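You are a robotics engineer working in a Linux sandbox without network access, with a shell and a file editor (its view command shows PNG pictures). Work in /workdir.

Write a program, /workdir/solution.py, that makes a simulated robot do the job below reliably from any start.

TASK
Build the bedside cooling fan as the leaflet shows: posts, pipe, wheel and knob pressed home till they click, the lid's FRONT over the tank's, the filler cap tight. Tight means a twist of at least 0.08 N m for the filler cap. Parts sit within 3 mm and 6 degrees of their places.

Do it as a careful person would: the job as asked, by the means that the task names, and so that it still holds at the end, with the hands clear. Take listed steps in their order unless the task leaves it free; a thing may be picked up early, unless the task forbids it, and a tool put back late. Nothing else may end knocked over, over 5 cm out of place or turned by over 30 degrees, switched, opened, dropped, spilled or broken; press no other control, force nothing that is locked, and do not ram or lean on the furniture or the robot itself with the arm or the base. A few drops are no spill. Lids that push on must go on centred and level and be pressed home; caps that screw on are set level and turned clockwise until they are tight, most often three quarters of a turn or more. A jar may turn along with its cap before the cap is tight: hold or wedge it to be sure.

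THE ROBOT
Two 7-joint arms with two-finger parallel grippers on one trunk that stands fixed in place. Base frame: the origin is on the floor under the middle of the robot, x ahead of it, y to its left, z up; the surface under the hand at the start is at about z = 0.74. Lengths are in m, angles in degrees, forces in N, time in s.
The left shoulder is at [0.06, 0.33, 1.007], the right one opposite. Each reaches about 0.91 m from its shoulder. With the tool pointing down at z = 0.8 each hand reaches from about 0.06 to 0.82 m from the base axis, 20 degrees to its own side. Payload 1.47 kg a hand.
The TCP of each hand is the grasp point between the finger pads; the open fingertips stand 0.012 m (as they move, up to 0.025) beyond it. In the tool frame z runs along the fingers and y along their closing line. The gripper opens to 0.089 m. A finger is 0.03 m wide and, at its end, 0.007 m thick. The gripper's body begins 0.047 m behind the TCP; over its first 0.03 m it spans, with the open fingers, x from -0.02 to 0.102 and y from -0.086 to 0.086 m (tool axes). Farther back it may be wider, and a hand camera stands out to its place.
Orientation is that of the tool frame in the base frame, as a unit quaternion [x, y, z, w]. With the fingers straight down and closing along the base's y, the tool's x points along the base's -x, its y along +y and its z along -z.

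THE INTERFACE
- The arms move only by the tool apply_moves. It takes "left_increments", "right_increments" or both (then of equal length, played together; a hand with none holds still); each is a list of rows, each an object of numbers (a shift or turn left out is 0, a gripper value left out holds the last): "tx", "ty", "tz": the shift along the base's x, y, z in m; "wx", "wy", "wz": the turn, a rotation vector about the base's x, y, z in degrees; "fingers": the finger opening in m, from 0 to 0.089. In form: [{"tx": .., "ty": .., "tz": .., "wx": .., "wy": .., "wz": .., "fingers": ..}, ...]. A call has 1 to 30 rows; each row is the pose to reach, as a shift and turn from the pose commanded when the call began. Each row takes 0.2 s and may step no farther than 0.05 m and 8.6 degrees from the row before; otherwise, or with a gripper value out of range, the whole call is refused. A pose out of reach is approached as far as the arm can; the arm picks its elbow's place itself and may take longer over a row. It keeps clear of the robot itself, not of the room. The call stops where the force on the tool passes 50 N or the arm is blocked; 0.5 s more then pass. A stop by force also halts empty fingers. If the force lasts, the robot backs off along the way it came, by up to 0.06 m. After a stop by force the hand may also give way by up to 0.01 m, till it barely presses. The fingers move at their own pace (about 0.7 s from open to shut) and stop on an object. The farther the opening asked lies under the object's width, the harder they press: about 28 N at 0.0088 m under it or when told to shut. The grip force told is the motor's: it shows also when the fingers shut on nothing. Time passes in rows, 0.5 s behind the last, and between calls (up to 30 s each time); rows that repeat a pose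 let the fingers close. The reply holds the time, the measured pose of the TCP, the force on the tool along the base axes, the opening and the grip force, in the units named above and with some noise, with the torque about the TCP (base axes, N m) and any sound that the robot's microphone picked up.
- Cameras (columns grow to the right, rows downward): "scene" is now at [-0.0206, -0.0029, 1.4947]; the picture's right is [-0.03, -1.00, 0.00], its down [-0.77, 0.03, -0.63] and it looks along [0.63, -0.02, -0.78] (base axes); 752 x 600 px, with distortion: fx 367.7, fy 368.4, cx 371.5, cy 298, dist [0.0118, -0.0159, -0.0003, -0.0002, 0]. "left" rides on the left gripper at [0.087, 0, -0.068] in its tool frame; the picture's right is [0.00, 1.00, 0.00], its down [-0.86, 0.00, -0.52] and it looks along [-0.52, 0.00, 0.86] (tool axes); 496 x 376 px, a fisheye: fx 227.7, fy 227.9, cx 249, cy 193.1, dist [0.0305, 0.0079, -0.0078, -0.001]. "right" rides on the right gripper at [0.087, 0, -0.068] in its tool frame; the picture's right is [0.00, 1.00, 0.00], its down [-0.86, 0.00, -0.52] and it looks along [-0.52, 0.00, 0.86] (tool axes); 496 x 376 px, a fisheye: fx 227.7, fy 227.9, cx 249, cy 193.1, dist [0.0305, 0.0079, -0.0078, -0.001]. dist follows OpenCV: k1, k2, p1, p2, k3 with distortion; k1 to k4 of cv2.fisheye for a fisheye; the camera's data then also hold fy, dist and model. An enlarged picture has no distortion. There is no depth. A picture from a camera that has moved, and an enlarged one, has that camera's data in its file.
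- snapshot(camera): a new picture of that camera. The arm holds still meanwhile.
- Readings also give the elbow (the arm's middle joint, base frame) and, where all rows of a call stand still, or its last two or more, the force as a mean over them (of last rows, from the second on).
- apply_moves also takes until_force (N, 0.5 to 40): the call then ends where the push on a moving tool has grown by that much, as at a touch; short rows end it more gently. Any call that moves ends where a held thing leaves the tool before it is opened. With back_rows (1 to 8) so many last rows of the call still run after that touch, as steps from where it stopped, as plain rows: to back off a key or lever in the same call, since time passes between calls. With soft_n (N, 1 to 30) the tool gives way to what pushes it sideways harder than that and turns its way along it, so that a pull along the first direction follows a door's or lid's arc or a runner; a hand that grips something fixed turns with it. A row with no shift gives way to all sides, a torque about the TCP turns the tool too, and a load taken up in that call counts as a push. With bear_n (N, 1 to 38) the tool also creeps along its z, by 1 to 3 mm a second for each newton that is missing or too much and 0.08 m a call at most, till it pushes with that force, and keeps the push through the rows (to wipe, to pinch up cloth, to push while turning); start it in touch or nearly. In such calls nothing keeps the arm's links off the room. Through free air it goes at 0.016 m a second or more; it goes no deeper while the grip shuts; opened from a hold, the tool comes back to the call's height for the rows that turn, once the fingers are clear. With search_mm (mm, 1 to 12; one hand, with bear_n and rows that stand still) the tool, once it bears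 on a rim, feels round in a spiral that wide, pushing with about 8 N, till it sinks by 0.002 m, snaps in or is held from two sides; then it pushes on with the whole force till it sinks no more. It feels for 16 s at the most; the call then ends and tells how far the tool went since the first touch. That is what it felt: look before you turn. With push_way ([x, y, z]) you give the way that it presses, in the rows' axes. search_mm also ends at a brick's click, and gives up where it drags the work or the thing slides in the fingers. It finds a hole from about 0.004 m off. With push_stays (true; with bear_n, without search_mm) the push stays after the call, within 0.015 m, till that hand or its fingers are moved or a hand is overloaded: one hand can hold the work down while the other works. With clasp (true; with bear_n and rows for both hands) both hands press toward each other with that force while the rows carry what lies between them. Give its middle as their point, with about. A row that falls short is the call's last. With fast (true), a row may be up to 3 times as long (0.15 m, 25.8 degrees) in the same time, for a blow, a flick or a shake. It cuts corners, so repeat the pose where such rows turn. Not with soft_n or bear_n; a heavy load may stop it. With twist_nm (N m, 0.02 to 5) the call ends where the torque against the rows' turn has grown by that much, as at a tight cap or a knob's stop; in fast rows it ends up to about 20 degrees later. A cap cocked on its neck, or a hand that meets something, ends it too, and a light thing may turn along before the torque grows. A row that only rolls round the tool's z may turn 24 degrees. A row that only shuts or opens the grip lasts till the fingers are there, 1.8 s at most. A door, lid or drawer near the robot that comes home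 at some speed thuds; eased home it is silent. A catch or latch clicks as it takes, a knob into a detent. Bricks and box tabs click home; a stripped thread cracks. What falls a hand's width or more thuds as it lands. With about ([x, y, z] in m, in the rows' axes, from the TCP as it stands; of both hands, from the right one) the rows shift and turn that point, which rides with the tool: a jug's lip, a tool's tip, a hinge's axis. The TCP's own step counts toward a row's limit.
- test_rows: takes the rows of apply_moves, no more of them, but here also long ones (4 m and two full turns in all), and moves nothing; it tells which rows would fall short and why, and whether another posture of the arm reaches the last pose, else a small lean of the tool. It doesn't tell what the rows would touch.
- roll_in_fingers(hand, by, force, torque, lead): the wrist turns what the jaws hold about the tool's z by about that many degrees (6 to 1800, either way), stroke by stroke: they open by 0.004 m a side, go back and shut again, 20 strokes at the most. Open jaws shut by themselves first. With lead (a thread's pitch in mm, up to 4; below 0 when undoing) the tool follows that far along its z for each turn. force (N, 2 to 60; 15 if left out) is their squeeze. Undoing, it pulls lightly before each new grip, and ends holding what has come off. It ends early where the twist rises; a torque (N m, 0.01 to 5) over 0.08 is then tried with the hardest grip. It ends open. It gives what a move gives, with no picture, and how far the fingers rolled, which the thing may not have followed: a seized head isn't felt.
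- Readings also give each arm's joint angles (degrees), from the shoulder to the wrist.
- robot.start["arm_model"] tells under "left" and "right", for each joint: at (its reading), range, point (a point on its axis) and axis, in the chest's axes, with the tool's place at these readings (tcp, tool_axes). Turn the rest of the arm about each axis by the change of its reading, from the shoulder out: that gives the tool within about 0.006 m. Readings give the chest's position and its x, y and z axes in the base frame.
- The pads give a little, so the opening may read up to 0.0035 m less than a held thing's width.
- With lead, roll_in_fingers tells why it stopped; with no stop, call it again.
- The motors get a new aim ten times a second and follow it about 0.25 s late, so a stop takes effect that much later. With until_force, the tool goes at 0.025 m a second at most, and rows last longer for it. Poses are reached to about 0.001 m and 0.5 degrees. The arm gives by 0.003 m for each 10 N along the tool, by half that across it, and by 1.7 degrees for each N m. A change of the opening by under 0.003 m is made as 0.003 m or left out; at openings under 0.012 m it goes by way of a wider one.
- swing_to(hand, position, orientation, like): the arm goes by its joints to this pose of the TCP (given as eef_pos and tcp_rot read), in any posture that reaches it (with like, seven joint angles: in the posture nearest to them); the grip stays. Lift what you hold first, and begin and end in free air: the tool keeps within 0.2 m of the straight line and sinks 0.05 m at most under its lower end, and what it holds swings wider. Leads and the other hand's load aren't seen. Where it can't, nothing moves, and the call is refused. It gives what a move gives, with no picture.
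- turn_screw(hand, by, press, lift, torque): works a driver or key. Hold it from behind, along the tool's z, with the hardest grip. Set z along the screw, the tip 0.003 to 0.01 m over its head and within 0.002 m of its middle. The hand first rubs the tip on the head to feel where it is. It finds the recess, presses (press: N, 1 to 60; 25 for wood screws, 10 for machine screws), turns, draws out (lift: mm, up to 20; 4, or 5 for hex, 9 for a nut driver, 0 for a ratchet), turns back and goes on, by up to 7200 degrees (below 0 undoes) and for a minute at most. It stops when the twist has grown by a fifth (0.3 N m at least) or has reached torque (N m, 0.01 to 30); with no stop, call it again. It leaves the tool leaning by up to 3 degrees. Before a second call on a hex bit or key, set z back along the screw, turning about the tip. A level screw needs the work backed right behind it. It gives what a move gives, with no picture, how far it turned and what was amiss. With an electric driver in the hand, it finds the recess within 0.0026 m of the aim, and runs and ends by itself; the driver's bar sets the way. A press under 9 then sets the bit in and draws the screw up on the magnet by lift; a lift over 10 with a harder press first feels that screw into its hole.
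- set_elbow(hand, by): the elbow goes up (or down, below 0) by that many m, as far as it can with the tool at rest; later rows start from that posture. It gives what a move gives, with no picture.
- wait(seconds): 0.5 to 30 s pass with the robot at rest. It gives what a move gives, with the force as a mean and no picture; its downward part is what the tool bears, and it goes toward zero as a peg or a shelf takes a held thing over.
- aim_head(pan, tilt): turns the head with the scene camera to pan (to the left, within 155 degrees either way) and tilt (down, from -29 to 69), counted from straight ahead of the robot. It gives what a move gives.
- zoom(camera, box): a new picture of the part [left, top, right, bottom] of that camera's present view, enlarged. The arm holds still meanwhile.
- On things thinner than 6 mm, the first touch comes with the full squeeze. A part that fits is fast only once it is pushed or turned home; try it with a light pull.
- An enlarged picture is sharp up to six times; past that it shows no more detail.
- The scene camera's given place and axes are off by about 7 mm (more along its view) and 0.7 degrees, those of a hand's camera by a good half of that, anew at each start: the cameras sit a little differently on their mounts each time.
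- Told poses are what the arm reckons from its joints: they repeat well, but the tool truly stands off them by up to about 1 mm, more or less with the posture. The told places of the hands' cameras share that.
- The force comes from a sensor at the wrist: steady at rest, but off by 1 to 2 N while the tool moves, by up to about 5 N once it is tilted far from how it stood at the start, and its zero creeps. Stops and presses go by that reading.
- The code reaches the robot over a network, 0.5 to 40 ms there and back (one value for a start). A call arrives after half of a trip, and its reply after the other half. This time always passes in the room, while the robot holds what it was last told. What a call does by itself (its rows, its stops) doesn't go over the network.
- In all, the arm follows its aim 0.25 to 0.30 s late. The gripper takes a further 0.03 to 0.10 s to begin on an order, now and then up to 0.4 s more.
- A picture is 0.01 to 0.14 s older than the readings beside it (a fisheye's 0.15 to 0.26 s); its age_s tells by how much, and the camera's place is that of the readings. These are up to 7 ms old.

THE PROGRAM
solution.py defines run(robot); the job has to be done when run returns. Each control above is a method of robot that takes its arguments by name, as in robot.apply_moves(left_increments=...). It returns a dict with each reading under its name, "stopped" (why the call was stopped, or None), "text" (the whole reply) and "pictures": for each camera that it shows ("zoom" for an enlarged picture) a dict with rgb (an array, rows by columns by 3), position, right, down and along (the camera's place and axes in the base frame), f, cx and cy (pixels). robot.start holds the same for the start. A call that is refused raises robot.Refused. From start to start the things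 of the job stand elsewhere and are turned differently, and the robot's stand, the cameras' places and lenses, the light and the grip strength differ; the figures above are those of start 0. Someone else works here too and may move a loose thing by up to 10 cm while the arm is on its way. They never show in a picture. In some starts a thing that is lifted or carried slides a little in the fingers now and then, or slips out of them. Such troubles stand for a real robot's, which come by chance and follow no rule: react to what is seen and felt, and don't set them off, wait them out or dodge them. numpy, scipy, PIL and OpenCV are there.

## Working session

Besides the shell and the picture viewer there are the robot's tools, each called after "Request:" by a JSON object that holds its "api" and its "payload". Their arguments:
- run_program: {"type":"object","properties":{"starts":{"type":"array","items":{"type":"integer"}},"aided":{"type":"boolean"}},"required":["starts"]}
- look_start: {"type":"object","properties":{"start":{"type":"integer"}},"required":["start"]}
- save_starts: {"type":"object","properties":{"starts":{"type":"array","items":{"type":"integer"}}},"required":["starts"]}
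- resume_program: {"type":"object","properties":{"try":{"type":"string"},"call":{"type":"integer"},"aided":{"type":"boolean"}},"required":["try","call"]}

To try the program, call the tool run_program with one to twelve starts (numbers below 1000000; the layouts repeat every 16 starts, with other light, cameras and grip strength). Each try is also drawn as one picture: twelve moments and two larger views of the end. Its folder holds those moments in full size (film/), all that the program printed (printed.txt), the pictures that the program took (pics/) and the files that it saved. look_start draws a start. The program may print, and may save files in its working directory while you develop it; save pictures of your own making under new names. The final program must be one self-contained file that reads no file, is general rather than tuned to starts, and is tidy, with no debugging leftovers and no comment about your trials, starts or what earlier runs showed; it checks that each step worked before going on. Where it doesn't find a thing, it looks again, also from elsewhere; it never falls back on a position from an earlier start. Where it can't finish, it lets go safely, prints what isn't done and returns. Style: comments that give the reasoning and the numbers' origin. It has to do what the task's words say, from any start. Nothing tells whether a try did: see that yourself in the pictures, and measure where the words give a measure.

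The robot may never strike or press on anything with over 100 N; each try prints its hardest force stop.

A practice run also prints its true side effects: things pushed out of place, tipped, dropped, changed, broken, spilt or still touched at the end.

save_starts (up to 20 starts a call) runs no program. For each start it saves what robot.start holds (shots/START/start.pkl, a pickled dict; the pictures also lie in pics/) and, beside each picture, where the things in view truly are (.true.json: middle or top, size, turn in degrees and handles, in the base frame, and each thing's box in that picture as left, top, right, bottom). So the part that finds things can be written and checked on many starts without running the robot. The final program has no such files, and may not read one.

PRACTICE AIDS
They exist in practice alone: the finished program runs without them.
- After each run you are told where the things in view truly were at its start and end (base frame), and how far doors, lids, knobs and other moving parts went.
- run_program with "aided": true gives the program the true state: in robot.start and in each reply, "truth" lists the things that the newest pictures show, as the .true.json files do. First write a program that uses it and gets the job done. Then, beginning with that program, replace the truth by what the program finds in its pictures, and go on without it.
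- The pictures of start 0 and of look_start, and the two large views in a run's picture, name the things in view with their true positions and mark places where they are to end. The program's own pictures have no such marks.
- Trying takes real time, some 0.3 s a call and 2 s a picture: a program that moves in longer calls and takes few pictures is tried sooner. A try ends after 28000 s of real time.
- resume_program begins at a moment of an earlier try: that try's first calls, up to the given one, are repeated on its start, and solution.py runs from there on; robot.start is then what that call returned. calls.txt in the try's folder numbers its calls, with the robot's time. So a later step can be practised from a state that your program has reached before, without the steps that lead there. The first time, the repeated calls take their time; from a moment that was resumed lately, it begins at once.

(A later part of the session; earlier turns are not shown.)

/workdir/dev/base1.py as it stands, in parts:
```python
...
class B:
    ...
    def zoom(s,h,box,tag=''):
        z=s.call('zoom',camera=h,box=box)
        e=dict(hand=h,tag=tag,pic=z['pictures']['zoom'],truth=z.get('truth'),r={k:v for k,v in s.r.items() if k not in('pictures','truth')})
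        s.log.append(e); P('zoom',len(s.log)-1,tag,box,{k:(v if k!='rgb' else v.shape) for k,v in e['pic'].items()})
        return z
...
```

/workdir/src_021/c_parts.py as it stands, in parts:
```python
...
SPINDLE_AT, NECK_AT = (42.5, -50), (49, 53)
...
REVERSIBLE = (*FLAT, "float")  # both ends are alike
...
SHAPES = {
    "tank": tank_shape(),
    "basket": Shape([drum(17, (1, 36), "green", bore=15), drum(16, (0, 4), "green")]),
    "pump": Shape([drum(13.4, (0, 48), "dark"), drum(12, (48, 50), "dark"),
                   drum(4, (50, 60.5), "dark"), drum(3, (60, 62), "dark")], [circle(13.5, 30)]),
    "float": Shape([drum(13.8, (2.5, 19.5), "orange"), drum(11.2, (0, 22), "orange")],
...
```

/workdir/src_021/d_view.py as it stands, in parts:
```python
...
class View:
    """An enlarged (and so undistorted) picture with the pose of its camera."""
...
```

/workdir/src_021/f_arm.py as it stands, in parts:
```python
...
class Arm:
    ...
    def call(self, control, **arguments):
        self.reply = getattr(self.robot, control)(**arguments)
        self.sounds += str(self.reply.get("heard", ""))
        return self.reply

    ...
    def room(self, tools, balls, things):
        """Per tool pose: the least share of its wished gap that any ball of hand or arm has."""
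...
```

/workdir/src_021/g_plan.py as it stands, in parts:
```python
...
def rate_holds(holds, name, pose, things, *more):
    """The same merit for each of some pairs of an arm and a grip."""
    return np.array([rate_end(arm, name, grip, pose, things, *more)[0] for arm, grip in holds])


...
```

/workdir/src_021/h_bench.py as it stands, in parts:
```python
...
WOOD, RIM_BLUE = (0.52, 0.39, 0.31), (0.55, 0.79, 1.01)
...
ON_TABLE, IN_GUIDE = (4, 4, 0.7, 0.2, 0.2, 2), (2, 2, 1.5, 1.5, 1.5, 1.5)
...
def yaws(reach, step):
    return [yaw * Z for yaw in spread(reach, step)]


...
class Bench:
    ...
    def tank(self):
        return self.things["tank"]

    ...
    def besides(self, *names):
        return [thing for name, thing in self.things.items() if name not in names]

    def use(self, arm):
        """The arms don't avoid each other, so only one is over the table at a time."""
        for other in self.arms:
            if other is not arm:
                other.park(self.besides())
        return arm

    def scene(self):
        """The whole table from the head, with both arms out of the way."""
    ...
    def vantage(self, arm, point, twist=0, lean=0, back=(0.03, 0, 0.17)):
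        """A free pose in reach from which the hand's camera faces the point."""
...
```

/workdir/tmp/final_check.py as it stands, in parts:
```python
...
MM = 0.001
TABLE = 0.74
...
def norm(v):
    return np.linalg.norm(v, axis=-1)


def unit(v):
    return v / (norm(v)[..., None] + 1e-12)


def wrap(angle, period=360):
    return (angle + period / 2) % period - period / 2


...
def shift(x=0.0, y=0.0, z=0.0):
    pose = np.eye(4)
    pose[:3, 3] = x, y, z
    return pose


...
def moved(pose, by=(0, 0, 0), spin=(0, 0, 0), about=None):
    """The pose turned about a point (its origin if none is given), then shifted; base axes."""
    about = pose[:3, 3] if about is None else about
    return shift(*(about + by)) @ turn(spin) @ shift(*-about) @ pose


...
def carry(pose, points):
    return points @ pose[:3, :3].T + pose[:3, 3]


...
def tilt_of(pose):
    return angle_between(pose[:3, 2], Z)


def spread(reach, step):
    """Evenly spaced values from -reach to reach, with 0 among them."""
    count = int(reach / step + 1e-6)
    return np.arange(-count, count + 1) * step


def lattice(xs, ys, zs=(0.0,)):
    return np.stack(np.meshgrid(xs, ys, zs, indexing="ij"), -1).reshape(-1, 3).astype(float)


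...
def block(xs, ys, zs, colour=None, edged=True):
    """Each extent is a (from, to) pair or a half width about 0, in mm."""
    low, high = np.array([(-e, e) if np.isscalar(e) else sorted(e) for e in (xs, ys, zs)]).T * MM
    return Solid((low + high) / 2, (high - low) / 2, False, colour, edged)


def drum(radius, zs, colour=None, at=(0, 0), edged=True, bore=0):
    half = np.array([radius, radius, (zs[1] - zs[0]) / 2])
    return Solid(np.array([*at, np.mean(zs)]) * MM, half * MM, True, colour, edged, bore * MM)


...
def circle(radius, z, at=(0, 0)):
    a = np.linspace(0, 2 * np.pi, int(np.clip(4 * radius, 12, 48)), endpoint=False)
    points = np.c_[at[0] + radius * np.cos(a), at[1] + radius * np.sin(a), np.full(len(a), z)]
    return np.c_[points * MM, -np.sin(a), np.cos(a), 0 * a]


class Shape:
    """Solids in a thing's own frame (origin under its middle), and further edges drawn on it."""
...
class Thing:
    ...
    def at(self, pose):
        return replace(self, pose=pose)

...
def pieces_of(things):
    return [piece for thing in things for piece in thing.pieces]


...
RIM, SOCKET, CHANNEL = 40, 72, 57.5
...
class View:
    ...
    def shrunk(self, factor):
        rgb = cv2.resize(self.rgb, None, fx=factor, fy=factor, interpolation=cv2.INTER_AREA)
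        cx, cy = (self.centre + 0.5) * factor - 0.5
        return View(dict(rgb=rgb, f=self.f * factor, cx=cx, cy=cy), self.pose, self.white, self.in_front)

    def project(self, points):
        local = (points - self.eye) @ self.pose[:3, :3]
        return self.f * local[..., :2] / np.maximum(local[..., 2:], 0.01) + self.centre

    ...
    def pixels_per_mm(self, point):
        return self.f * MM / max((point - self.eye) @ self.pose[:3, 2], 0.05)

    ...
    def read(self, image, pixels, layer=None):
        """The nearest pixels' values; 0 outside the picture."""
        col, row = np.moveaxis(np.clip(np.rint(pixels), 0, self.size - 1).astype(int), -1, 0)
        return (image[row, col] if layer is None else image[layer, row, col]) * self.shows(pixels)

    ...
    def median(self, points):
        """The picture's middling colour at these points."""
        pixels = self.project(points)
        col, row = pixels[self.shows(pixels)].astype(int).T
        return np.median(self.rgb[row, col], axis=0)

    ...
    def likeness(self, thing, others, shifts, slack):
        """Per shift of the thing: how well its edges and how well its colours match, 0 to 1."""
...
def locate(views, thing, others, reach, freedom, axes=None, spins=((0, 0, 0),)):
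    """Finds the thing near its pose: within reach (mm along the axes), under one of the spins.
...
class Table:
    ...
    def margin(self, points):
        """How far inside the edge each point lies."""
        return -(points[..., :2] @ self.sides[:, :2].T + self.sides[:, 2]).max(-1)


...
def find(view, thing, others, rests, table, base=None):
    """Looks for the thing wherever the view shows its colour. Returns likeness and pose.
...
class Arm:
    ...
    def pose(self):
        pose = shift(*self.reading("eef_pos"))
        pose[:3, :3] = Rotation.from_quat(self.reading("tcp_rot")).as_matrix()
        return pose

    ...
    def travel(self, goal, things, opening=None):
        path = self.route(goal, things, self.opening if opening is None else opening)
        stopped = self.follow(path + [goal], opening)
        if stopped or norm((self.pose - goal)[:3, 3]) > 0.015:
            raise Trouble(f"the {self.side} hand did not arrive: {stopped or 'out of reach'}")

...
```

```bash
cd /workdir && sed -n 271,530p src/i_job.py; cat src/z_dev.py; cat dev/inject.py
```

```text
            return shift(z=height) @ self.seat(step) @ turned @ arm.held.inward

        arm.travel(self.overlook(arm, tool(self.headroom(step))), self.besides())
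        self.sight_held(arm, True)
        self.sight_fan(arm, 10)
        arm.glide(tool(self.headroom(step)))
        if arm.feel_to(tool((handling.entry + 10) * MM)) > 7 * MM:
            raise Trouble("it met something on its way down")
        self.sight_fan(arm, 3)
        for each in self.arms:
            each.sounds = ""
        high = self.find_way_in(arm, step, tool)
        if high is None:  # it is not held as thought: a fresh look and a fresh grip put that right
            arm.glide(shift(z=(tool(self.headroom(step)) - arm.pose)[2, 3]) @ arm.pose)
            self.put_down(self.plan.source)
            raise Trouble("it does not find its way in")
        if handling.clicks:
            arm.press(HARDEST_FIT, max(high, SNAP_WAY) + 2 * MM)
        elif high > (handling.drop + 1.5) * MM:
            arm.press(10, high)
        self.let_go(arm)

    def seated(self, step):
        """The step's part as it would be in its seat, turned as little as its symmetry allows."""
        thing = self.things[step.name]
        yaw = yaw_of(inverse(self.seat(step)) @ thing.pose)
        return thing.at(self.seat(step) @ turn((yaw - wrap(yaw, HANDLING[step.name].symmetry)) * Z))

    def sits_right(self, step, felt=np.inf):
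        """If the part was seen in its seat. Touch, if it is lower, tells the height better."""
        found, seated = self.things[step.name], self.seated(step)
        off, snap = found.middle - seated.middle, SNAP_WAY * HANDLING[step.name].clicks
        DEV("confirm", step.name, off @ seated.pose[:3, :3] / MM, turn_between(seated.pose, found.pose) @ seated.pose[:3, :3])
        return tilt_of(found.pose) < 5 and max(norm(off[:2]), min(off[2], felt) - snap) < 3.5 * MM

    def count_in(self, step):
        seated = self.seated(step)
        del self.things[step.name]
        self.note(replace(self.tank, load=(*self.tank.load, seated.at(self.tank.inward @ seated.pose))))

    def confirm(self, step):
        """Counts the part to the fan if it has clicked, or if a look shows it in its seat."""
        arm, others, seated = self.plan.arm, self.besides(step.name), self.seated(step)
        if not arm.clicked:
            felt = (self.things[step.name].pose - seated.pose)[2, 3]
            back = 0.025 + 0.06 * (step.name == "lid")
            views = self.look_at(arm, arm.pose @ shift(z=-back), seated, others)
            found, likeness = measure_seated(views, seated, others)
            self.note(found)
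            if likeness < SEEN - 0.05 or not self.sits_right(step, felt):
                raise Trouble("it does not sit right")
        self.count_in(step)

    def poise(self, step, holds, opening, rise):
        """Brings a hand over the part that was fitted last, in the first hold that suits.

        Returns the arm and the tool's pose at the part.
        """
        others = self.besides("tank") + [replace(self.tank, load=self.tank.load[:-1])]
        plans = []
        for arm, (rank, hold) in itertools.product(self.arms, enumerate(holds)):
            grip = Grip(hold, opening, rank / 2 + 0.4 * arm.parked)
            merit, pose = rate_end(arm, step.name, grip, self.seat(step), others, 0, rise)
            plans.append((merit, arm, self.tank.inward @ pose @ hold))
        merit, arm, tool = max(plans, key=itemgetter(0))
        DEV("push_home", arm.side, merit)
        if np.isinf(merit):
            raise OutOfReach("its top cannot be reached")
        self.use(arm).travel(shift(z=rise + 0.015) @ self.tank.pose @ tool, self.besides(), opening)
        self.sight_fan(arm, 6)
        arm.settle(shift(z=rise) @ self.tank.pose @ tool)
        return arm, self.tank.pose @ tool

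    def push_home(self, step):
        """Presses on the part's top: a stiff fit slides in the pads."""
        top = shift(z=SHAPES[step.name].height) @ DOWN
        if step.name == "wheel":  # its top is a narrow ring, so the palm has to press
            opening, rise, holds = 0.076, 0.08, [top @ shift(z=PALM)]
        else:  # leaning fingertips press with their corners, 12 mm from their middle
            opening, rise = 0, 0.02
            holds = [top @ turn(lean * Y) @ shift(0.012 * (lean > 0), 0, -fingertip(0))
                     for lean in range(0, 31, 5)]
        arm, tool = self.poise(step, holds, opening, rise)
        high = arm.feel_to(shift(z=-5 * MM) @ tool, step=0.002) - 5 * MM
        DEV("push_home high", high / MM)
        if not -4 * MM < high < SNAP_WAY + 4 * MM:
            raise Trouble("its top is not where it should be")
        arm.press(HARDEST_FIT + 4, 0.01)
        arm.glide(shift(z=rise + 0.015) @ tool, 0.01)
        if not arm.clicked:
            raise Trouble("it did not click")

    def screw_down(self, step):
        """Turns the cap tight. The wrist rolls about the tool's axis, so that must be the neck's."""
        arm, tool = self.poise(step, [usual_grips("cap")[0].pose], HANDLING["cap"].width * MM + TAKING_PLAY, 0.03)
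        if arm.feel_to(tool) > 3 * MM:
            raise Trouble("the fingers met something on their way")
        arm.settle(tool)
        # The cap takes two turns and sinks by 4 mm. The twist is twice the least that counts as tight.
        reply = arm.call("roll_in_fingers", hand=arm.side, by=1200, force=25, torque=0.16, lead=2.5)
        DEV("push_home roll", reply["stopped"], reply["fingers rolled"], (arm.pose - tool)[:3, 3] / MM)
        arm.fingers(HANDLING["cap"].width * MM + TAKING_PLAY)
        arm.glide(shift(z=0.05) @ arm.pose, 0.01)
        if "torque asked" not in (reply["stopped"] or ""):
            raise Trouble(f"it is not tight ({reply['stopped'] or 'it turns freely'})")

    # Making room

    def handier_place(self):
        """Where to slide the tank so that the hands reach over it best, or None if it stands well."""
        tank, others = self.tank, self.besides("tank")
        moves = np.vstack([np.zeros(3), lattice(np.arange(-0.28, 0.02, 0.01), spread(0.16, 0.02),
                                                spread(30, 15))])

        def slid(move):
            return moved(tank.pose, (*move[:2], 0), move[2] * Z)

        def is_free(move):
            edges = np.array([carry(slid(share * move), frame(84, 84, 5)[:, :3])
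                              for share in np.linspace(0, 1, 9)])
            if self.table.margin(edges[-1]).min() < 0:
                return False
            gaps = gaps_to(others, edges, 0, 0.03).min(1)
            return gaps[-1] > 0.02 and gaps.min() > min(0.012, gaps[0] - MM)

        def effort(arm, tools, prices=0):
            """Per move: that of the easiest of these poses (in the tank's frame), as in rate_end."""
            strain = arm.posture((poses[:, None] @ tools).reshape(-1, 4, 4))[2].reshape(len(poses), -1)
            return (0.6 * np.maximum(strain, 0) ** 3 + 3 * (strain > 0.9) + prices).min(1)

        # The hardest poses are those with a panel over the posts, and that upright over the cap.
        poses, efforts = np.array([slid(move) for move in moves]), []
        holds, prices = zip(*((grip.pose, grip.price) for grip in usual_grips("panel")[:8]))
        bringer = self.arms[int(self.things["panel rack"].pose[1, 3] < tank.pose[1, 3])]
        for yaw in range(0, 360, 90):
            over = turn(yaw * Z) @ shift(0, SOCKET * MM, 0.185)
            efforts.append(np.minimum(*(effort(bringer, over @ turn(flip * Z) @ np.array(holds), prices)
                                        for flip in (0, 180))))
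        caps = np.array([upright(*np.array(NECK_AT) * MM, 0.27, yaw) @ DOWN for yaw in (0, 120, 240)])
        efforts.append(np.minimum(*(effort(arm, caps) for arm in self.arms)))
        prices = np.sum(efforts, axis=0) + norm(moves * (0.5, 0.5, 0.003))
        better = np.argsort(prices)[:sum(prices < prices[0] - 0.1)]
        return next((slid(move) for move in moves[better] if is_free(move)), None)

    def draw_tank_near(self):
        self.survey()
        self.require("tank")
        self.require("panel rack")
        tank, others = self.tank, self.besides("tank")
        goal, plans = self.handier_place(), []
        if goal is None:
            return
        # Seen from the tank, the other things pass by the hand as it goes.
        way, spin = (goal - tank.pose)[:3, 3], turn_between(tank.pose, goal)
        passing = [other.at(tank.pose @ inverse(moved(tank.pose, share * way, share * spin)) @ other.pose)
                   for share in np.linspace(0, 1, 7) for other in others]
        for arm, grip in itertools.product(self.arms, usual_grips("tank")):
            merit, pose = rate_end(arm, "tank", grip, tank.pose, passing + [tank], LEAVING_PLAY, 0)
            plans.append(Plan(merit, arm, replace(grip, pose=tank.inward @ pose @ grip.pose), tank.pose, goal))
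        plan = max(plans, key=lambda plan: plan.merit - plan.grip.price / 2)
        if np.isinf(plan.merit):
            return
        front = tank.pose @ plan.grip.pose @ shift(z=-STAND_BACK)
        tank, others = self.inspect(self.use(plan.arm), front, "tank")
        self.take(replace(plan, source=tank.pose), tank, others)
        plan.arm.glide(goal @ tank.inward @ plan.arm.pose, 0.005, until_force=12)
        self.let_go(plan.arm)
        self.survey()

    # The whole

    def attempt(self, number):
        """Takes a step on from where it stands."""
        step, in_hand = STEPS[number], any(arm.held for arm in self.arms)
        self.prepare()
        if self.far_tank and not in_hand:
            self.far_tank = False
            self.draw_tank_near()
            self.require("tank")
        if step.name in self.missing or step.name == "pipe" and len(self.tank.load) == number and not in_hand:
            self.unsure.setdefault(step.name, {**self.missing, **self.things}[step.name])
        if step.name in self.unsure:
            self.recover(step.name)
            if self.sits_right(step):
                self.count_in(step)
        if len(self.tank.load) == number:
            if not in_hand:
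                self.fetch(step)
            self.deliver(step)
            self.confirm(step)
        if HANDLING[step.name].clicks and not any(arm.clicked for arm in self.arms):
            self.push_home(step)
        if step.name == "cap":
            self.screw_down(step)

    def carry_out(self, number):
        """Does one step, with a fresh look and a new try after each mishap. Returns if it worked."""
        name = STEPS[number].name
        for arm in self.arms:
            arm.sounds = ""
        for mishaps in range(TRIES):
            try:
                if mishaps:
                    self.back_off()
                    self.survey()
                self.attempt(number)
                return True
            except (Trouble, self.robot.Refused) as trouble:
                print(f"{name}: {trouble}")
                self.far_tank |= isinstance(trouble, OutOfReach)
                if name in self.things:
                    self.unsure.setdefault(name, self.things[name])
        return False

    def landing(self, thing):
        """Where a part that has slipped out comes down if it falls straight."""
        for pose in (self.plan.source, self.plan.target):
            if norm((pose - thing.pose)[:2, 3]) < 0.01:
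                return thing.at(pose)
        fall = min(first_hit(self.besides(), thing.pose[:3, 3], -Z[None])[0], thing.pose[2, 3] - TABLE)
        return thing.at(shift(z=-fall) @ thing.pose)

    def back_off(self):
        for arm in (arm for arm in self.arms if not arm.parked):
            if arm.lost:
                thing, arm.lost = self.landing(arm.lost), None
                self.missing[thing.name] = self.unsure[thing.name] = thing
            arm.glide(shift(z=0.05) @ arm.pose if arm.held else arm.pose @ shift(z=-0.05), 0.01)

    def withdraw(self):
        """Puts back what a hand still holds, and takes both hands away."""
        try:
            if any(arm.held for arm in self.arms):
                self.back_off()
                self.put_down(self.plan.source)
            self.use(None)
        except (Trouble, self.robot.Refused) as trouble:
            print("The hands could not be put away:", trouble)


def run(robot):
    job = Job(robot)
    for number, step in enumerate(STEPS):
        if number < len(job.things["tank"].load if job.things else ()): continue  # DEV(
        # The small parts that stood before the tank are gone by the time the tall ones are due.
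        job.far_tank = step.name == "pad" and STEPS[number - 1].name != "pad"
        if not job.carry_out(number):
            print("Not done:", ", ".join(step.name for step in STEPS[number:]))
            break
    else:
        print("The fan is built.")
    job.withdraw()


# ======== DEV ONLY ========
import time as _time, pickle as _pickle, traceback as _tb
np.set_printoptions(precision=2, suppress=True, linewidth=220)
_LOG=open('log.txt','w'); _S=dict(clock=0,n=0,calls=0,zooms=0,t0=_time.time()); _OUT=[]
def DEV(*a,views=None,thing=None,others=None):
    if views:
        _S['n']+=1; a=('#%d'%_S['n'],*a); cv2.imwrite('v%03d_%s_study.jpg'%(_S['n'],thing.name),np.hstack([_draw(v,thing,others,str(_S['n']))[:490] for v in views]),[1,85])
        _pickle.dump(dict(n=_S['n'],call=_S['calls'],views=[_venc(v) for v in views],thing=_enc(thing),others=[_enc(o) for o in others],args=None,result=thing.pose,L=0),_FITS); _FITS.flush()
    print('%6.1f c%d'%(_S['clock'],_S['calls']),*['%.2f'%v if isinstance(v,float) else v for v in a],file=_LOG,flush=True)
def _draw(view,thing,others,text):
    im=np.ascontiguousarray(view.rgb[...,::-1])
    pts,_=view.visible_edges(thing,others)
    for u in view.project(pts): cv2.circle(im,tuple(np.rint(u*16).astype(int).tolist()),10,(255,0,255),-1,cv2.LINE_AA,4)
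    if im.shape[1]>800:
        c=np.clip(view.project(thing.middle).astype(int)-248,0,view.size-496); im=im[c[1]:c[1]+496,c[0]:c[0]+496].copy()
    cv2.putText(im,text,(3,16),0,0.55,(0,255,255),1); return im
_locate=locate
def locate(views,thing,others,reach,freedom,axes=None,spins=((0,0,0),)):
    t0=_time.time(); r,l=_locate(views,thing,others,reach,freedom,axes,spins); _S['n']+=1
    R=np.eye(3) if axes is None else axes[:3,:3]
    DEV('  locate#%d'%_S['n'],thing.name,reach,'L',float(l),views[-1].likeness(r,others,np.zeros((1,3)),MM)[:,0],'d',(r.middle-thing.middle)@R/MM,turn_between(thing.pose,r.pose)@R,'at',r.pose[:3,3]/MM,'%.1fs'%(_time.time()-t0))
    cv2.imwrite('v%03d_%s.jpg'%(_S['n'],thing.name.replace(' ','')),np.hstack([_draw(v,r,others,'%d %s %.2f'%(_S['n'],thing.name,l))[:490] for v in views]),[1,85])
    _pickle.dump(dict(n=_S['n'],call=_S['calls'],views=[_venc(v) for v in views],thing=_enc(thing),others=[_enc(o) for o in others],args=(reach,freedom,axes,spins),result=r.pose,L=l),_FITS); _FITS.flush()
    return r,l
_FITS=open('fits.pkl','wb')
def _venc(v): return dict(k=getattr(v,'k',None),pose=v.pose,white=v.white,truth=getattr(v,'truth',None),tool=v.in_front[0].pose if v.in_front else None,opening=getattr(v,'opening',0),side=getattr(v,'side',''))
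_look=Arm.look
def _l(self,*a,**k):
    v=_look(self,*a,**k); v.k=_S['zooms']-1; v.truth=_S.get('truth'); v.opening=self.opening; v.side=self.side; return v
Arm.look=_l
_find=find
def find(view,thing,others,rests,table,base=None):
    l,p=_find(view,thing,others,rests,table,base); DEV('  find',thing.name,len(rests),float(l),p[:3,3]/MM); return l,p
def _wrap(cls,name,show):
    f=getattr(cls,name)
    def g(self,*a,**k):
        show(self,*a,**k); return f(self,*a,**k)
    setattr(cls,name,g)
def _enc(t): return (t.name,t.pose.tolist(),[_enc(l) for l in t.load])
def _dec(e): return Thing(e[0],SHAPES[e[0]],np.array(e[1]),tuple(map(_dec,e[2])))
def _mark(s,k):
    st=STEPS[k]; DEV('=== STEP',k,st.name,'real %.0f'%(_time.time()-_S['t0']))
    if s.table is None: return
    pics={c:{a:(b.shape if a=='rgb' else np.array(b).tolist()) for a,b in p.items()} for c,p in s.robot.start['pictures'].items()}
    open('state%02d.txt'%k,'w').write(repr(dict(calls=_S['calls'],things=[_enc(t) for t in s.things.values()],missing=[_enc(t) for t in s.missing.values()],table=s.table.sides.tolist(),sc=s.scene_correction.tolist(),arms=[(a.correction.tolist(),a.white.tolist(),a.parked) for a in s.arms],pics=pics)))
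_wrap(Job,'carry_out',_mark)
_STATE=None; _init=Job.__init__
def _i(s,robot):
    _init(s,robot)
    if _STATE:
        S=_STATE; s.things={e[0]:_dec(e) for e in S['things']}; s.missing={e[0]:_dec(e) for e in S['missing']}
        s.table=Table.__new__(Table); s.table.sides=np.array(S['table']); s.scene_correction=np.array(S['sc']); _S['calls']=S['calls']
        for a,(c,w,p) in zip(s.arms,S['arms']): a.correction,a.white,a.parked=np.array(c),np.array(w),p
        robot.start['pictures']={c:{a:(np.zeros(b,np.uint8) if a=='rgb' else b) for a,b in p.items()} for c,p in S['pics'].items()}
Job.__init__=_i
_wrap(Job,'take',lambda s,p,t,o:DEV('take',t.name,p.arm.side,'merit',float(p.merit),'lean',float(np.degrees(np.arctan2(p.grip.pose[2,0],-p.grip.pose[2,2]))),p.grip.pose[:3,3]/MM,'MAKESHIFT'*(p.grip.play<0.01)))
for _n in('survey','calibrate','deliver','put_down','draw_tank_near','confirm','back_off'): _wrap(Job,_n,lambda s,*a,_n=_n,**k:DEV(_n))
_deliver=Job.deliver
def _d(self,step):
    _S['step']=step; return _deliver(self,step)
Job.deliver=_d
_wrap(Job,'let_go',lambda s,arm:DEV('let_go',arm.held.name,'foot in seat',(inverse(s.seat(_S['step']))@arm.pose@arm.held.pose)[:3,3]/MM if 'step' in _S and 'tank' in s.things else '',arm.sounds))
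_wrap(Arm,'press',lambda s,f,t,*a:DEV('press',f,t/MM))
_wrap(Trouble,'__init__',lambda s,*a:DEV('!!! TROUBLE',*a))
class _Robot:
    def __init__(s,r): s.r=r; s.start=r.start; s.Refused=r.Refused
    def __getattr__(s,name):
        def f(**k):
            try: r=getattr(s.r,name)(**k)
            except s.r.Refused as e: DEV('!!! REFUSED',name,e); raise
            _S['calls']+=1; _S['clock']=r.get('clock',_S['clock'])
            h=k.get('hand') or next((x[:-11] for x in k if x.endswith('_increments')),None)
            extra={a:b for a,b in r.items() if not a.startswith(('left_','right_','chest','head','left joints','right joints','stopped','stops so')) and a not in('text','truth','pictures','clock')}
            if h and h+'_eef_pos' in r:
                DEV('    .',name[:5],h[0],len(k.get(h+'_increments',[])),'u' if 'until_force' in k else '',np.array(r[h+'_eef_pos'])*1e3,'F',r[h+'_contact_force'],'T',r[h+'_wrist_torque'],'w',r[h+'_width']*1e3,'J',np.rint(r[h+'_joint angles']).astype(int),(r['stopped'] or '')[8:110].replace('the force on the tool changed by as much as was asked','TOUCH').split(';')[0],extra or '')
            elif extra and name!='zoom': DEV('    .',name,extra)
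            if name=='zoom': _S['zooms']+=1; _S['truth']=r.get('truth')
            if r.get('truth') and name=='zoom': DEV('    truth',[(t['name'].split()[-1],*[round(c*1e3) for c in t['centre']],t['yaw'],t['tilt']) for t in r['truth']])
            return r
        return f
_run=run
def run(robot):
    try: _run(_Robot(robot))
    except Exception: DEV(_tb.format_exc()); print(_tb.format_exc()[-600:])
    DEV('END real %.0f'%(_time.time()-_S['t0']))
# ---- practice drops ----
_I={}
_i0=Job.__init__
def _i1(s,robot):
    _i0(s,robot); rng=_I['rng']=np.random.default_rng(int(robot.start['pictures']['scene']['rgb'].sum())+_S['calls'])
    _I['todo']=[str(n) for n in _PICK(rng)]; DEV('!!! will drop',_I['todo'])
Job.__init__=_i1
def _PICK(rng): return list(rng.permutation(['basket','pump','float','motor','pipe','wheel'])[:2])+list(rng.permutation(['knob','cap','lid'])[:2])
_follow=Arm.follow
def _f(arm,path,opening=None,**o):
    if arm.held and arm.held.name in _I['todo'] and len(path)>8 and not o:
        _I['todo'].remove(arm.held.name)
        d=np.cumsum(norm(np.diff([arm.pose[:3,3]]+[q[:3,3] for q in path],axis=0)))
        k=min(np.searchsorted(d,_I['rng'].uniform(0.02,min(0.33,0.9*d[-1]))),26); path=(list(path)+path[-1:]*2)[:k+3]; s=arm.pose; held,arm.held=arm.held,None
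        arm.play([[*(q-s)[:3,3],*turn_between(s,q)]+([min(arm.opening+0.02,0.089)] if i>=k else []) for i,q in enumerate(path)])
        arm.lost=held.at(arm.pose@held.pose); DEV('!!! injected drop',(path[k]@held.pose)[:3,3]/MM)
        raise Trouble('(practice drop)')
    return _follow(arm,path,opening,**o)
Arm.follow=_f
```

```bash
cd /workdir && diff -rq src src_021; cat src/[a-y]_*.py | grep -v 'DEV(' > tmp/final_check.py; awk 'length>100{print FILENAME": "FNR": "length}' src/[a-y]_*.py | wc -l; for f in src/[a-y]_*.py; do awk -v f=$f 'length>100 && !/DEV\(/{print f":"FNR": "$0}' $f; done; python3 -m pyflakes tmp/final_check.py 2>&1 | head; python3 - <<'E'
import ast,re,collections
s=open('/workdir/tmp/final_check.py').read(); t=ast.parse(s)
names=collections.Counter(re.findall(r'[A-Za-z_]\w*',s))
for n in ast.walk(t):
    if isinstance(n,(ast.FunctionDef,ast.ClassDef)) and names[n.name]<2: print('unused',n.name)
    if isinstance(n,ast.Name) and isinstance(n.ctx,ast.Store) and names[n.id]<2: print('unused var',n.id)
    if isinstance(n,ast.alias) and names[n.asname or n.name]<2: print('unused import',n.name)
E
```

```text
60
src/c_parts.py:63:                   drum(11.5, (12, 23), None, NECK_AT, False), drum(8.7, (23, 23.4), "dark", NECK_AT),
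src/c_parts.py:65:     "knob": Shape([drum(12, (0, 16), "red", bore=3.2), drum(10, (12, 18), "red")], [circle(4.5, 0)]),
src/c_parts.py:72:     "post rack": Shape([block((-100, 150), 22, (0, 6), "straw"), block(90, 15, (6, 22), None, False),
src/d_view.py:55:         return View(dict(rgb=rgb, f=self.f * factor, cx=cx, cy=cy), self.pose, self.white, self.in_front)
src/e_survey.py:81:     return [piece for piece in pieces_of(others) if thing.name != "pipe" or "rack" not in piece.name]
src/f_arm.py:106:             elbow = self.shoulder + along[:, None] * out + rise[:, None] * unit(Z - out[:, 2:] * out)
src/f_arm.py:150:         for low, rise, pull in itertools.product(lows + [0], np.arange(0, 0.31, 0.03), (0, 0.04, 0.1, 0.18)):
src/f_arm.py:180:         stopped = self.call("apply_moves", **{f"{self.side}_increments": rows}, **options)["stopped"]
src/f_arm.py:252:         """After a touch from above: where the contact lies from the TCP, by the torque of a nudge."""
src/g_plan.py:120:         for spot in np.unique(lattice([0] if solid.is_drum else (-x, 0, x), [0], (-z, 0, z)), axis=0):
src/g_plan.py:135:     """The merit of this grip on the part at this pose, and the pose turned to suit the grip best."""
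src/g_plan.py:136:     ways_round = [pose] + [pose @ SHAPES[name].flip] * bool(name in REVERSIBLE and tilt_of(pose) > 30)
src/g_plan.py:145:         room[strain < 1] = arm.room(np.vstack(stations[strain < 1]), balls, things).reshape(-1, 4).min(1)
src/g_plan.py:162:         holds, merits = holds + more, np.r_[merits, rate_holds(more, thing.name, thing.pose, things)]
src/h_bench.py:30:     """The thing as close views show it, if it is within reach (mm) of where it was thought to be."""
src/h_bench.py:58:     thing = thing.at(moved(thing.pose, -sink * Z, wrap(tilt, 90) * unit(np.cross(thing.pose[:3, 2], Z)),
src/h_bench.py:75:             # The light varies by a factor of 2 to 4 over an open end, and under 1.4 over a closed one.
src/h_bench.py:91:     """Which shifts leave the thing above the table, and its core outside the others and its twins."""
src/h_bench.py:110:         coarse = [view.shrunk(min(4 * MM / step / view.pixels_per_mm(thing.middle), 1)) for view in views]
src/h_bench.py:129:     """Like measure_from, for a part in its seat. That hides a flat part's ends, but fixes them too."""
src/h_bench.py:173:             pixels = wide.project(lattice((0.32, 0.97), (y - 0.26, y + 0.26), (TABLE, TABLE + 0.08)))
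src/h_bench.py:175:             tiles.append(self.robot.zoom(camera="scene", box=box.ravel().tolist())["pictures"]["zoom"])
src/h_bench.py:178:         view.white = view.median(lattice(0.65 + spread(0.2, 0.02), spread(0.5, 0.02), [TABLE])) / WOOD
src/h_bench.py:195:                 if name in self.things and norm(self.things[name].corners - thing.corners).max() < 0.007:
src/h_bench.py:201:         """Notes the thing where the view shows it best, if that is clearly better than where it is."""
src/h_bench.py:254:                 other, likeness = locate(views, other, [thing], (12, 12, 0), (4, 4, 0.3, 0.1, 0.1, 0.7))
src/h_bench.py:271:         """Where a part may be: as last seen, where it fell, on the table, on the lid or in the tank."""
src/h_bench.py:281:             found = [find(view, thing, others, [shift(z=level) @ rest for rest in rests], self.table, base)
src/h_bench.py:291:             if self.table.margin(lead.middle) > -0.05 and all(norm(lead.middle - spot) > 0.02 for spot in tried):
src/h_bench.py:305:             goal = self.vantage(self.use(arm), carry(self.tank.pose, RIM * MM * Z), twist, lean, back)
src/h_bench.py:347:         seen, likeness = locate([self.scene()], self.tank, [], (40, 40, 0), ON_TABLE, spins=yaws(2, 2))
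src/i_job.py:50:         poses = [shift(*spot[:2]) @ rest for spot in spots for rest in [upright(0, 0)] + lying(thing)[::5]]
src/i_job.py:57:         first = np.array([(here + rate_holds(holds, step.name, pose, others)).max() for pose in poses]) + 0.7
src/i_job.py:66:         """The part's next move and the stopover that it leads to, or None if it leads to the seat."""
src/i_job.py:92:             free = (arm.posture(sides)[2] < 1) & (arm.room(sides, hand_balls(0.089), everything) > 0.7)
src/i_job.py:125:         held = shift(*off[:3, 3] * (1, 0, 1)) @ turn(turn_between(np.eye(4), off) * Y) @ inverse(grip.pose)
src/i_job.py:138:             thing, others = self.inspect(arm, plan.source @ plan.grip.pose @ shift(z=-back), step.name)
src/i_job.py:169:         """The fan's crisp and rigid parts as one thing, points on their edges, and its other parts."""
src/i_job.py:172:         marks = lids[0] if lids else replace(tank, load=tuple(p for p in tank.load if p.name == "post"))
src/i_job.py:173:         points = np.vstack([carry(piece.pose, piece.shape.edges[::3, :3]) for piece in marks.pieces])
src/i_job.py:185:         return tools[np.argmax(free * np.minimum(sight, 60) * (1 - 3 * norm((tools - above)[:, :3, 3])))]
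src/i_job.py:224:         """Lowers the part into its seat. Returns how high over that it rests, or None if it won't go."""
src/i_job.py:309:         self.note(replace(self.tank, load=(*self.tank.load, seated.at(self.tank.inward @ seated.pose))))
src/i_job.py:364:         """Turns the cap tight. The wrist rolls about the tool's axis, so that must be the neck's."""
src/i_job.py:365:         arm, tool = self.poise(step, [usual_grips("cap")[0].pose], HANDLING["cap"].width * MM + TAKING_PLAY, 0.03)
src/i_job.py:369:         # The cap takes two turns and sinks by 4 mm. The twist is twice the least that counts as tight.
src/i_job.py:380:         """Where to slide the tank so that the hands reach over it best, or None if it stands well."""
src/i_job.py:397:             """Per move: that of the easiest of these poses (in the tank's frame), as in rate_end."""
src/i_job.py:398:             strain = arm.posture((poses[:, None] @ tools).reshape(-1, 4, 4))[2].reshape(len(poses), -1)
src/i_job.py:407:             efforts.append(np.minimum(*(effort(bringer, over @ turn(flip * Z) @ np.array(holds), prices)
src/i_job.py:409:         caps = np.array([upright(*np.array(NECK_AT) * MM, 0.27, yaw) @ DOWN for yaw in (0, 120, 240)])
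src/i_job.py:425:         passing = [other.at(tank.pose @ inverse(moved(tank.pose, share * way, share * spin)) @ other.pose)
src/i_job.py:429:             plans.append(Plan(merit, arm, replace(grip, pose=tank.inward @ pose @ grip.pose), tank.pose, goal))
src/i_job.py:450:         if step.name in self.missing or step.name == "pipe" and len(self.tank.load) == number and not in_hand:
src/i_job.py:467:         """Does one step, with a fresh look and a new try after each mishap. Returns if it worked."""
src/i_job.py:490:         fall = min(first_hit(self.besides(), thing.pose[:3, 3], -Z[None])[0], thing.pose[2, 3] - TABLE)
python3.13: No module named pyflakes
unused run
```

```bash
cd /workdir && cat > tools/lines.py <<'E'
def setlines(f,d):
    p='/workdir/src/'+f; L=open(p).read().split('\n')
    for k,v in d.items(): L[k-1]=v
    open(p,'w').write('\n'.join(L))
E
cd tools && python3 - <<'E'
from lines import setlines
setlines('c_parts.py',{
63:'''                  drum(11.5, (12, 23), None, NECK_AT, False),
                  drum(8.7, (23, 23.4), "dark", NECK_AT),''',
65:'''    "knob": Shape([drum(12, (0, 16), "red", bore=3.2), drum(10, (12, 18), "red")],
                  [circle(4.5, 0)]),''',
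72:'''    "post rack": Shape([block((-100, 150), 22, (0, 6), "straw"),
                        block(90, 15, (6, 22), None, False),'''})
setlines('d_view.py',{55:'''        picture = dict(rgb=rgb, f=self.f * factor, cx=cx, cy=cy)
        return View(picture, self.pose, self.white, self.in_front)'''})
setlines('e_survey.py',{81:'''    return [piece for piece in pieces_of(others)
            if thing.name != "pipe" or "rack" not in piece.name]'''})
setlines('f_arm.py',{
106:'''            upward = unit(Z - out[:, 2:] * out)
            elbow = self.shoulder + along[:, None] * out + rise[:, None] * upward''',
150:'''        rises, pulls = np.arange(0, 0.31, 0.03), (0, 0.04, 0.1, 0.18)
        for low, rise, pull in itertools.product(lows + [0], rises, pulls):''',
180:'''        reply = self.call("apply_moves", **{f"{self.side}_increments": rows}, **options)''',
184:'''        return reply["stopped"]''',
252:'''        """After a touch from above: which way from the TCP it lies, by the torque of a nudge."""'''})
setlines('g_plan.py',{
120:'''        places = lattice([0] if solid.is_drum else (-x, 0, x), [0], (-z, 0, z))
        for spot in np.unique(places, axis=0):''',
135:'''    """The merit of this grip on the part at this pose, and the pose turned to suit the grip."""''',
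136:'''    ways_round = [pose]
    if name in REVERSIBLE and tilt_of(pose) > 30:
        ways_round.append(pose @ SHAPES[name].flip)''',
145:'''        rooms = arm.room(np.vstack(stations[strain < 1]), balls, things)
        room[strain < 1] = rooms.reshape(-1, 4).min(1)''',
162:'''        merits = np.r_[merits, rate_holds(more, thing.name, thing.pose, things)]
        holds += more'''})
E
cd .. && sed -n 176,190p src/f_arm.py
```

```text
    def play(self, rows, **options):
        """Plays rows of shift, turn and (if there is a seventh number) opening."""
        keys = ("tx", "ty", "tz", "wx", "wy", "wz", "fingers")
        rows = [dict(zip(keys, map(float, row))) for row in rows]
        self.parked = False
        reply = self.call("apply_moves", **{f"{self.side}_increments": rows}, **options)
        if self.held and self.opening < self.held_width - 3 * MM:
            self.lost, self.held = self.held.at(self.pose @ self.held.pose), None
            raise Trouble("it has slipped out of the fingers")
        return reply["stopped"]

    def follow(self, path, opening=None, **options):
        """Goes through the poses, a row each. Returns why it was stopped, if it was."""
        for poses in np.array_split(np.array(path), -(-len(path) // 30)):
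```

```bash
cd /workdir/tools && python3 - <<'E'
from lines import setlines
setlines('h_bench.py',{
30:'''    """The thing as close views show it, if it is within reach (mm) of its supposed place."""''',
58:'''    spin = wrap(tilt, 90) * unit(np.cross(thing.pose[:3, 2], Z))''',
59:'''    thing = thing.at(moved(thing.pose, -sink * Z, spin, thing.middle))''',
75:'''            # The light varies 2 to 4 fold over an open end, and under 1.4 fold over a closed one.''',
91:'''    """Which shifts keep the thing above the table, and its core out of others and of its twins."""''',
110:'''        coarse = [view.shrunk(min(4 * MM / step / view.pixels_per_mm(thing.middle), 1))
                  for view in views]''',
129:'''    """A part in its seat, with its likeness. Guides hide a flat part's ends, but fix them too."""''',
173:'''            tile = lattice((0.32, 0.97), (y - 0.26, y + 0.26), (TABLE, TABLE + 0.08))
            pixels = wide.project(tile)''',
175:'''            reply = self.robot.zoom(camera="scene", box=box.ravel().tolist())
            tiles.append(reply["pictures"]["zoom"])''',
178:'''        top = lattice(0.65 + spread(0.2, 0.02), spread(0.5, 0.02), [TABLE])
        view.white = view.median(top) / WOOD''',
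195:'''                found = self.things.get(name)
                if found and norm(found.corners - thing.corners).max() < 0.007:''',
201:'''        """Notes the thing where the view shows it best, if that clearly beats this likeness."""''',
254:'''                other, likeness = locate(views, other, [thing], (12, 12, 0),
                                         (4, 4, 0.3, 0.1, 0.1, 0.7))''',
271:'''        """Where a part may be: as last seen, where it fell, on the table or lid, or in the tank."""''',
281:'''            found = [find(view, thing, others, shift(z=level) @ rests, self.table, base)''',
291:'''            is_new = all(norm(lead.middle - spot) > 0.02 for spot in tried)
            if is_new and self.table.margin(lead.middle) > -0.05:''',
305:'''            goal = self.vantage(arm, carry(self.tank.pose, RIM * MM * Z), twist, lean, back)''',
306:'''            self.use(arm).travel(goal, self.besides(), 0.089)''',
347:'''        seen, likeness = locate([self.scene()], self.tank, [], (40, 40, 0), ON_TABLE,
                                spins=yaws(2, 2))'''})
E
cd ..; diff src/h_bench.py src_021/h_bench.py | head -40
```

```text
30c30
<     """The thing as close views show it, if it is within reach (mm) of its supposed place."""
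---
>     """The thing as close views show it, if it is within reach (mm) of where it was thought to be."""
58,59c58,59
<     spin = wrap(tilt, 90) * unit(np.cross(thing.pose[:3, 2], Z))
<     thing = thing.at(moved(thing.pose, -sink * Z, spin, thing.middle))
---
>     thing = thing.at(moved(thing.pose, -sink * Z, wrap(tilt, 90) * unit(np.cross(thing.pose[:3, 2], Z)),
>                            thing.middle))
75c75
<             # The light varies 2 to 4 fold over an open end, and under 1.4 fold over a closed one.
---
>             # The light varies by a factor of 2 to 4 over an open end, and under 1.4 over a closed one.
91c91
<     """Which shifts keep the thing above the table, and its core out of others and of its twins."""
---
>     """Which shifts leave the thing above the table, and its core outside the others and its twins."""
110,111c110
<         coarse = [view.shrunk(min(4 * MM / step / view.pixels_per_mm(thing.middle), 1))
<                   for view in views]
---
>         coarse = [view.shrunk(min(4 * MM / step / view.pixels_per_mm(thing.middle), 1)) for view in views]
130c129
<     """A part in its seat, with its likeness. Guides hide a flat part's ends, but fix them too."""
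---
>     """Like measure_from, for a part in its seat. That hides a flat part's ends, but fixes them too."""
174,175c173
<             tile = lattice((0.32, 0.97), (y - 0.26, y + 0.26), (TABLE, TABLE + 0.08))
<             pixels = wide.project(tile)
---
>             pixels = wide.project(lattice((0.32, 0.97), (y - 0.26, y + 0.26), (TABLE, TABLE + 0.08)))
177,178c175
<             reply = self.robot.zoom(camera="scene", box=box.ravel().tolist())
<             tiles.append(reply["pictures"]["zoom"])
---
>             tiles.append(self.robot.zoom(camera="scene", box=box.ravel().tolist())["pictures"]["zoom"])
181,182c178
<         top = lattice(0.65 + spread(0.2, 0.02), spread(0.5, 0.02), [TABLE])
<         view.white = view.median(top) / WOOD
```

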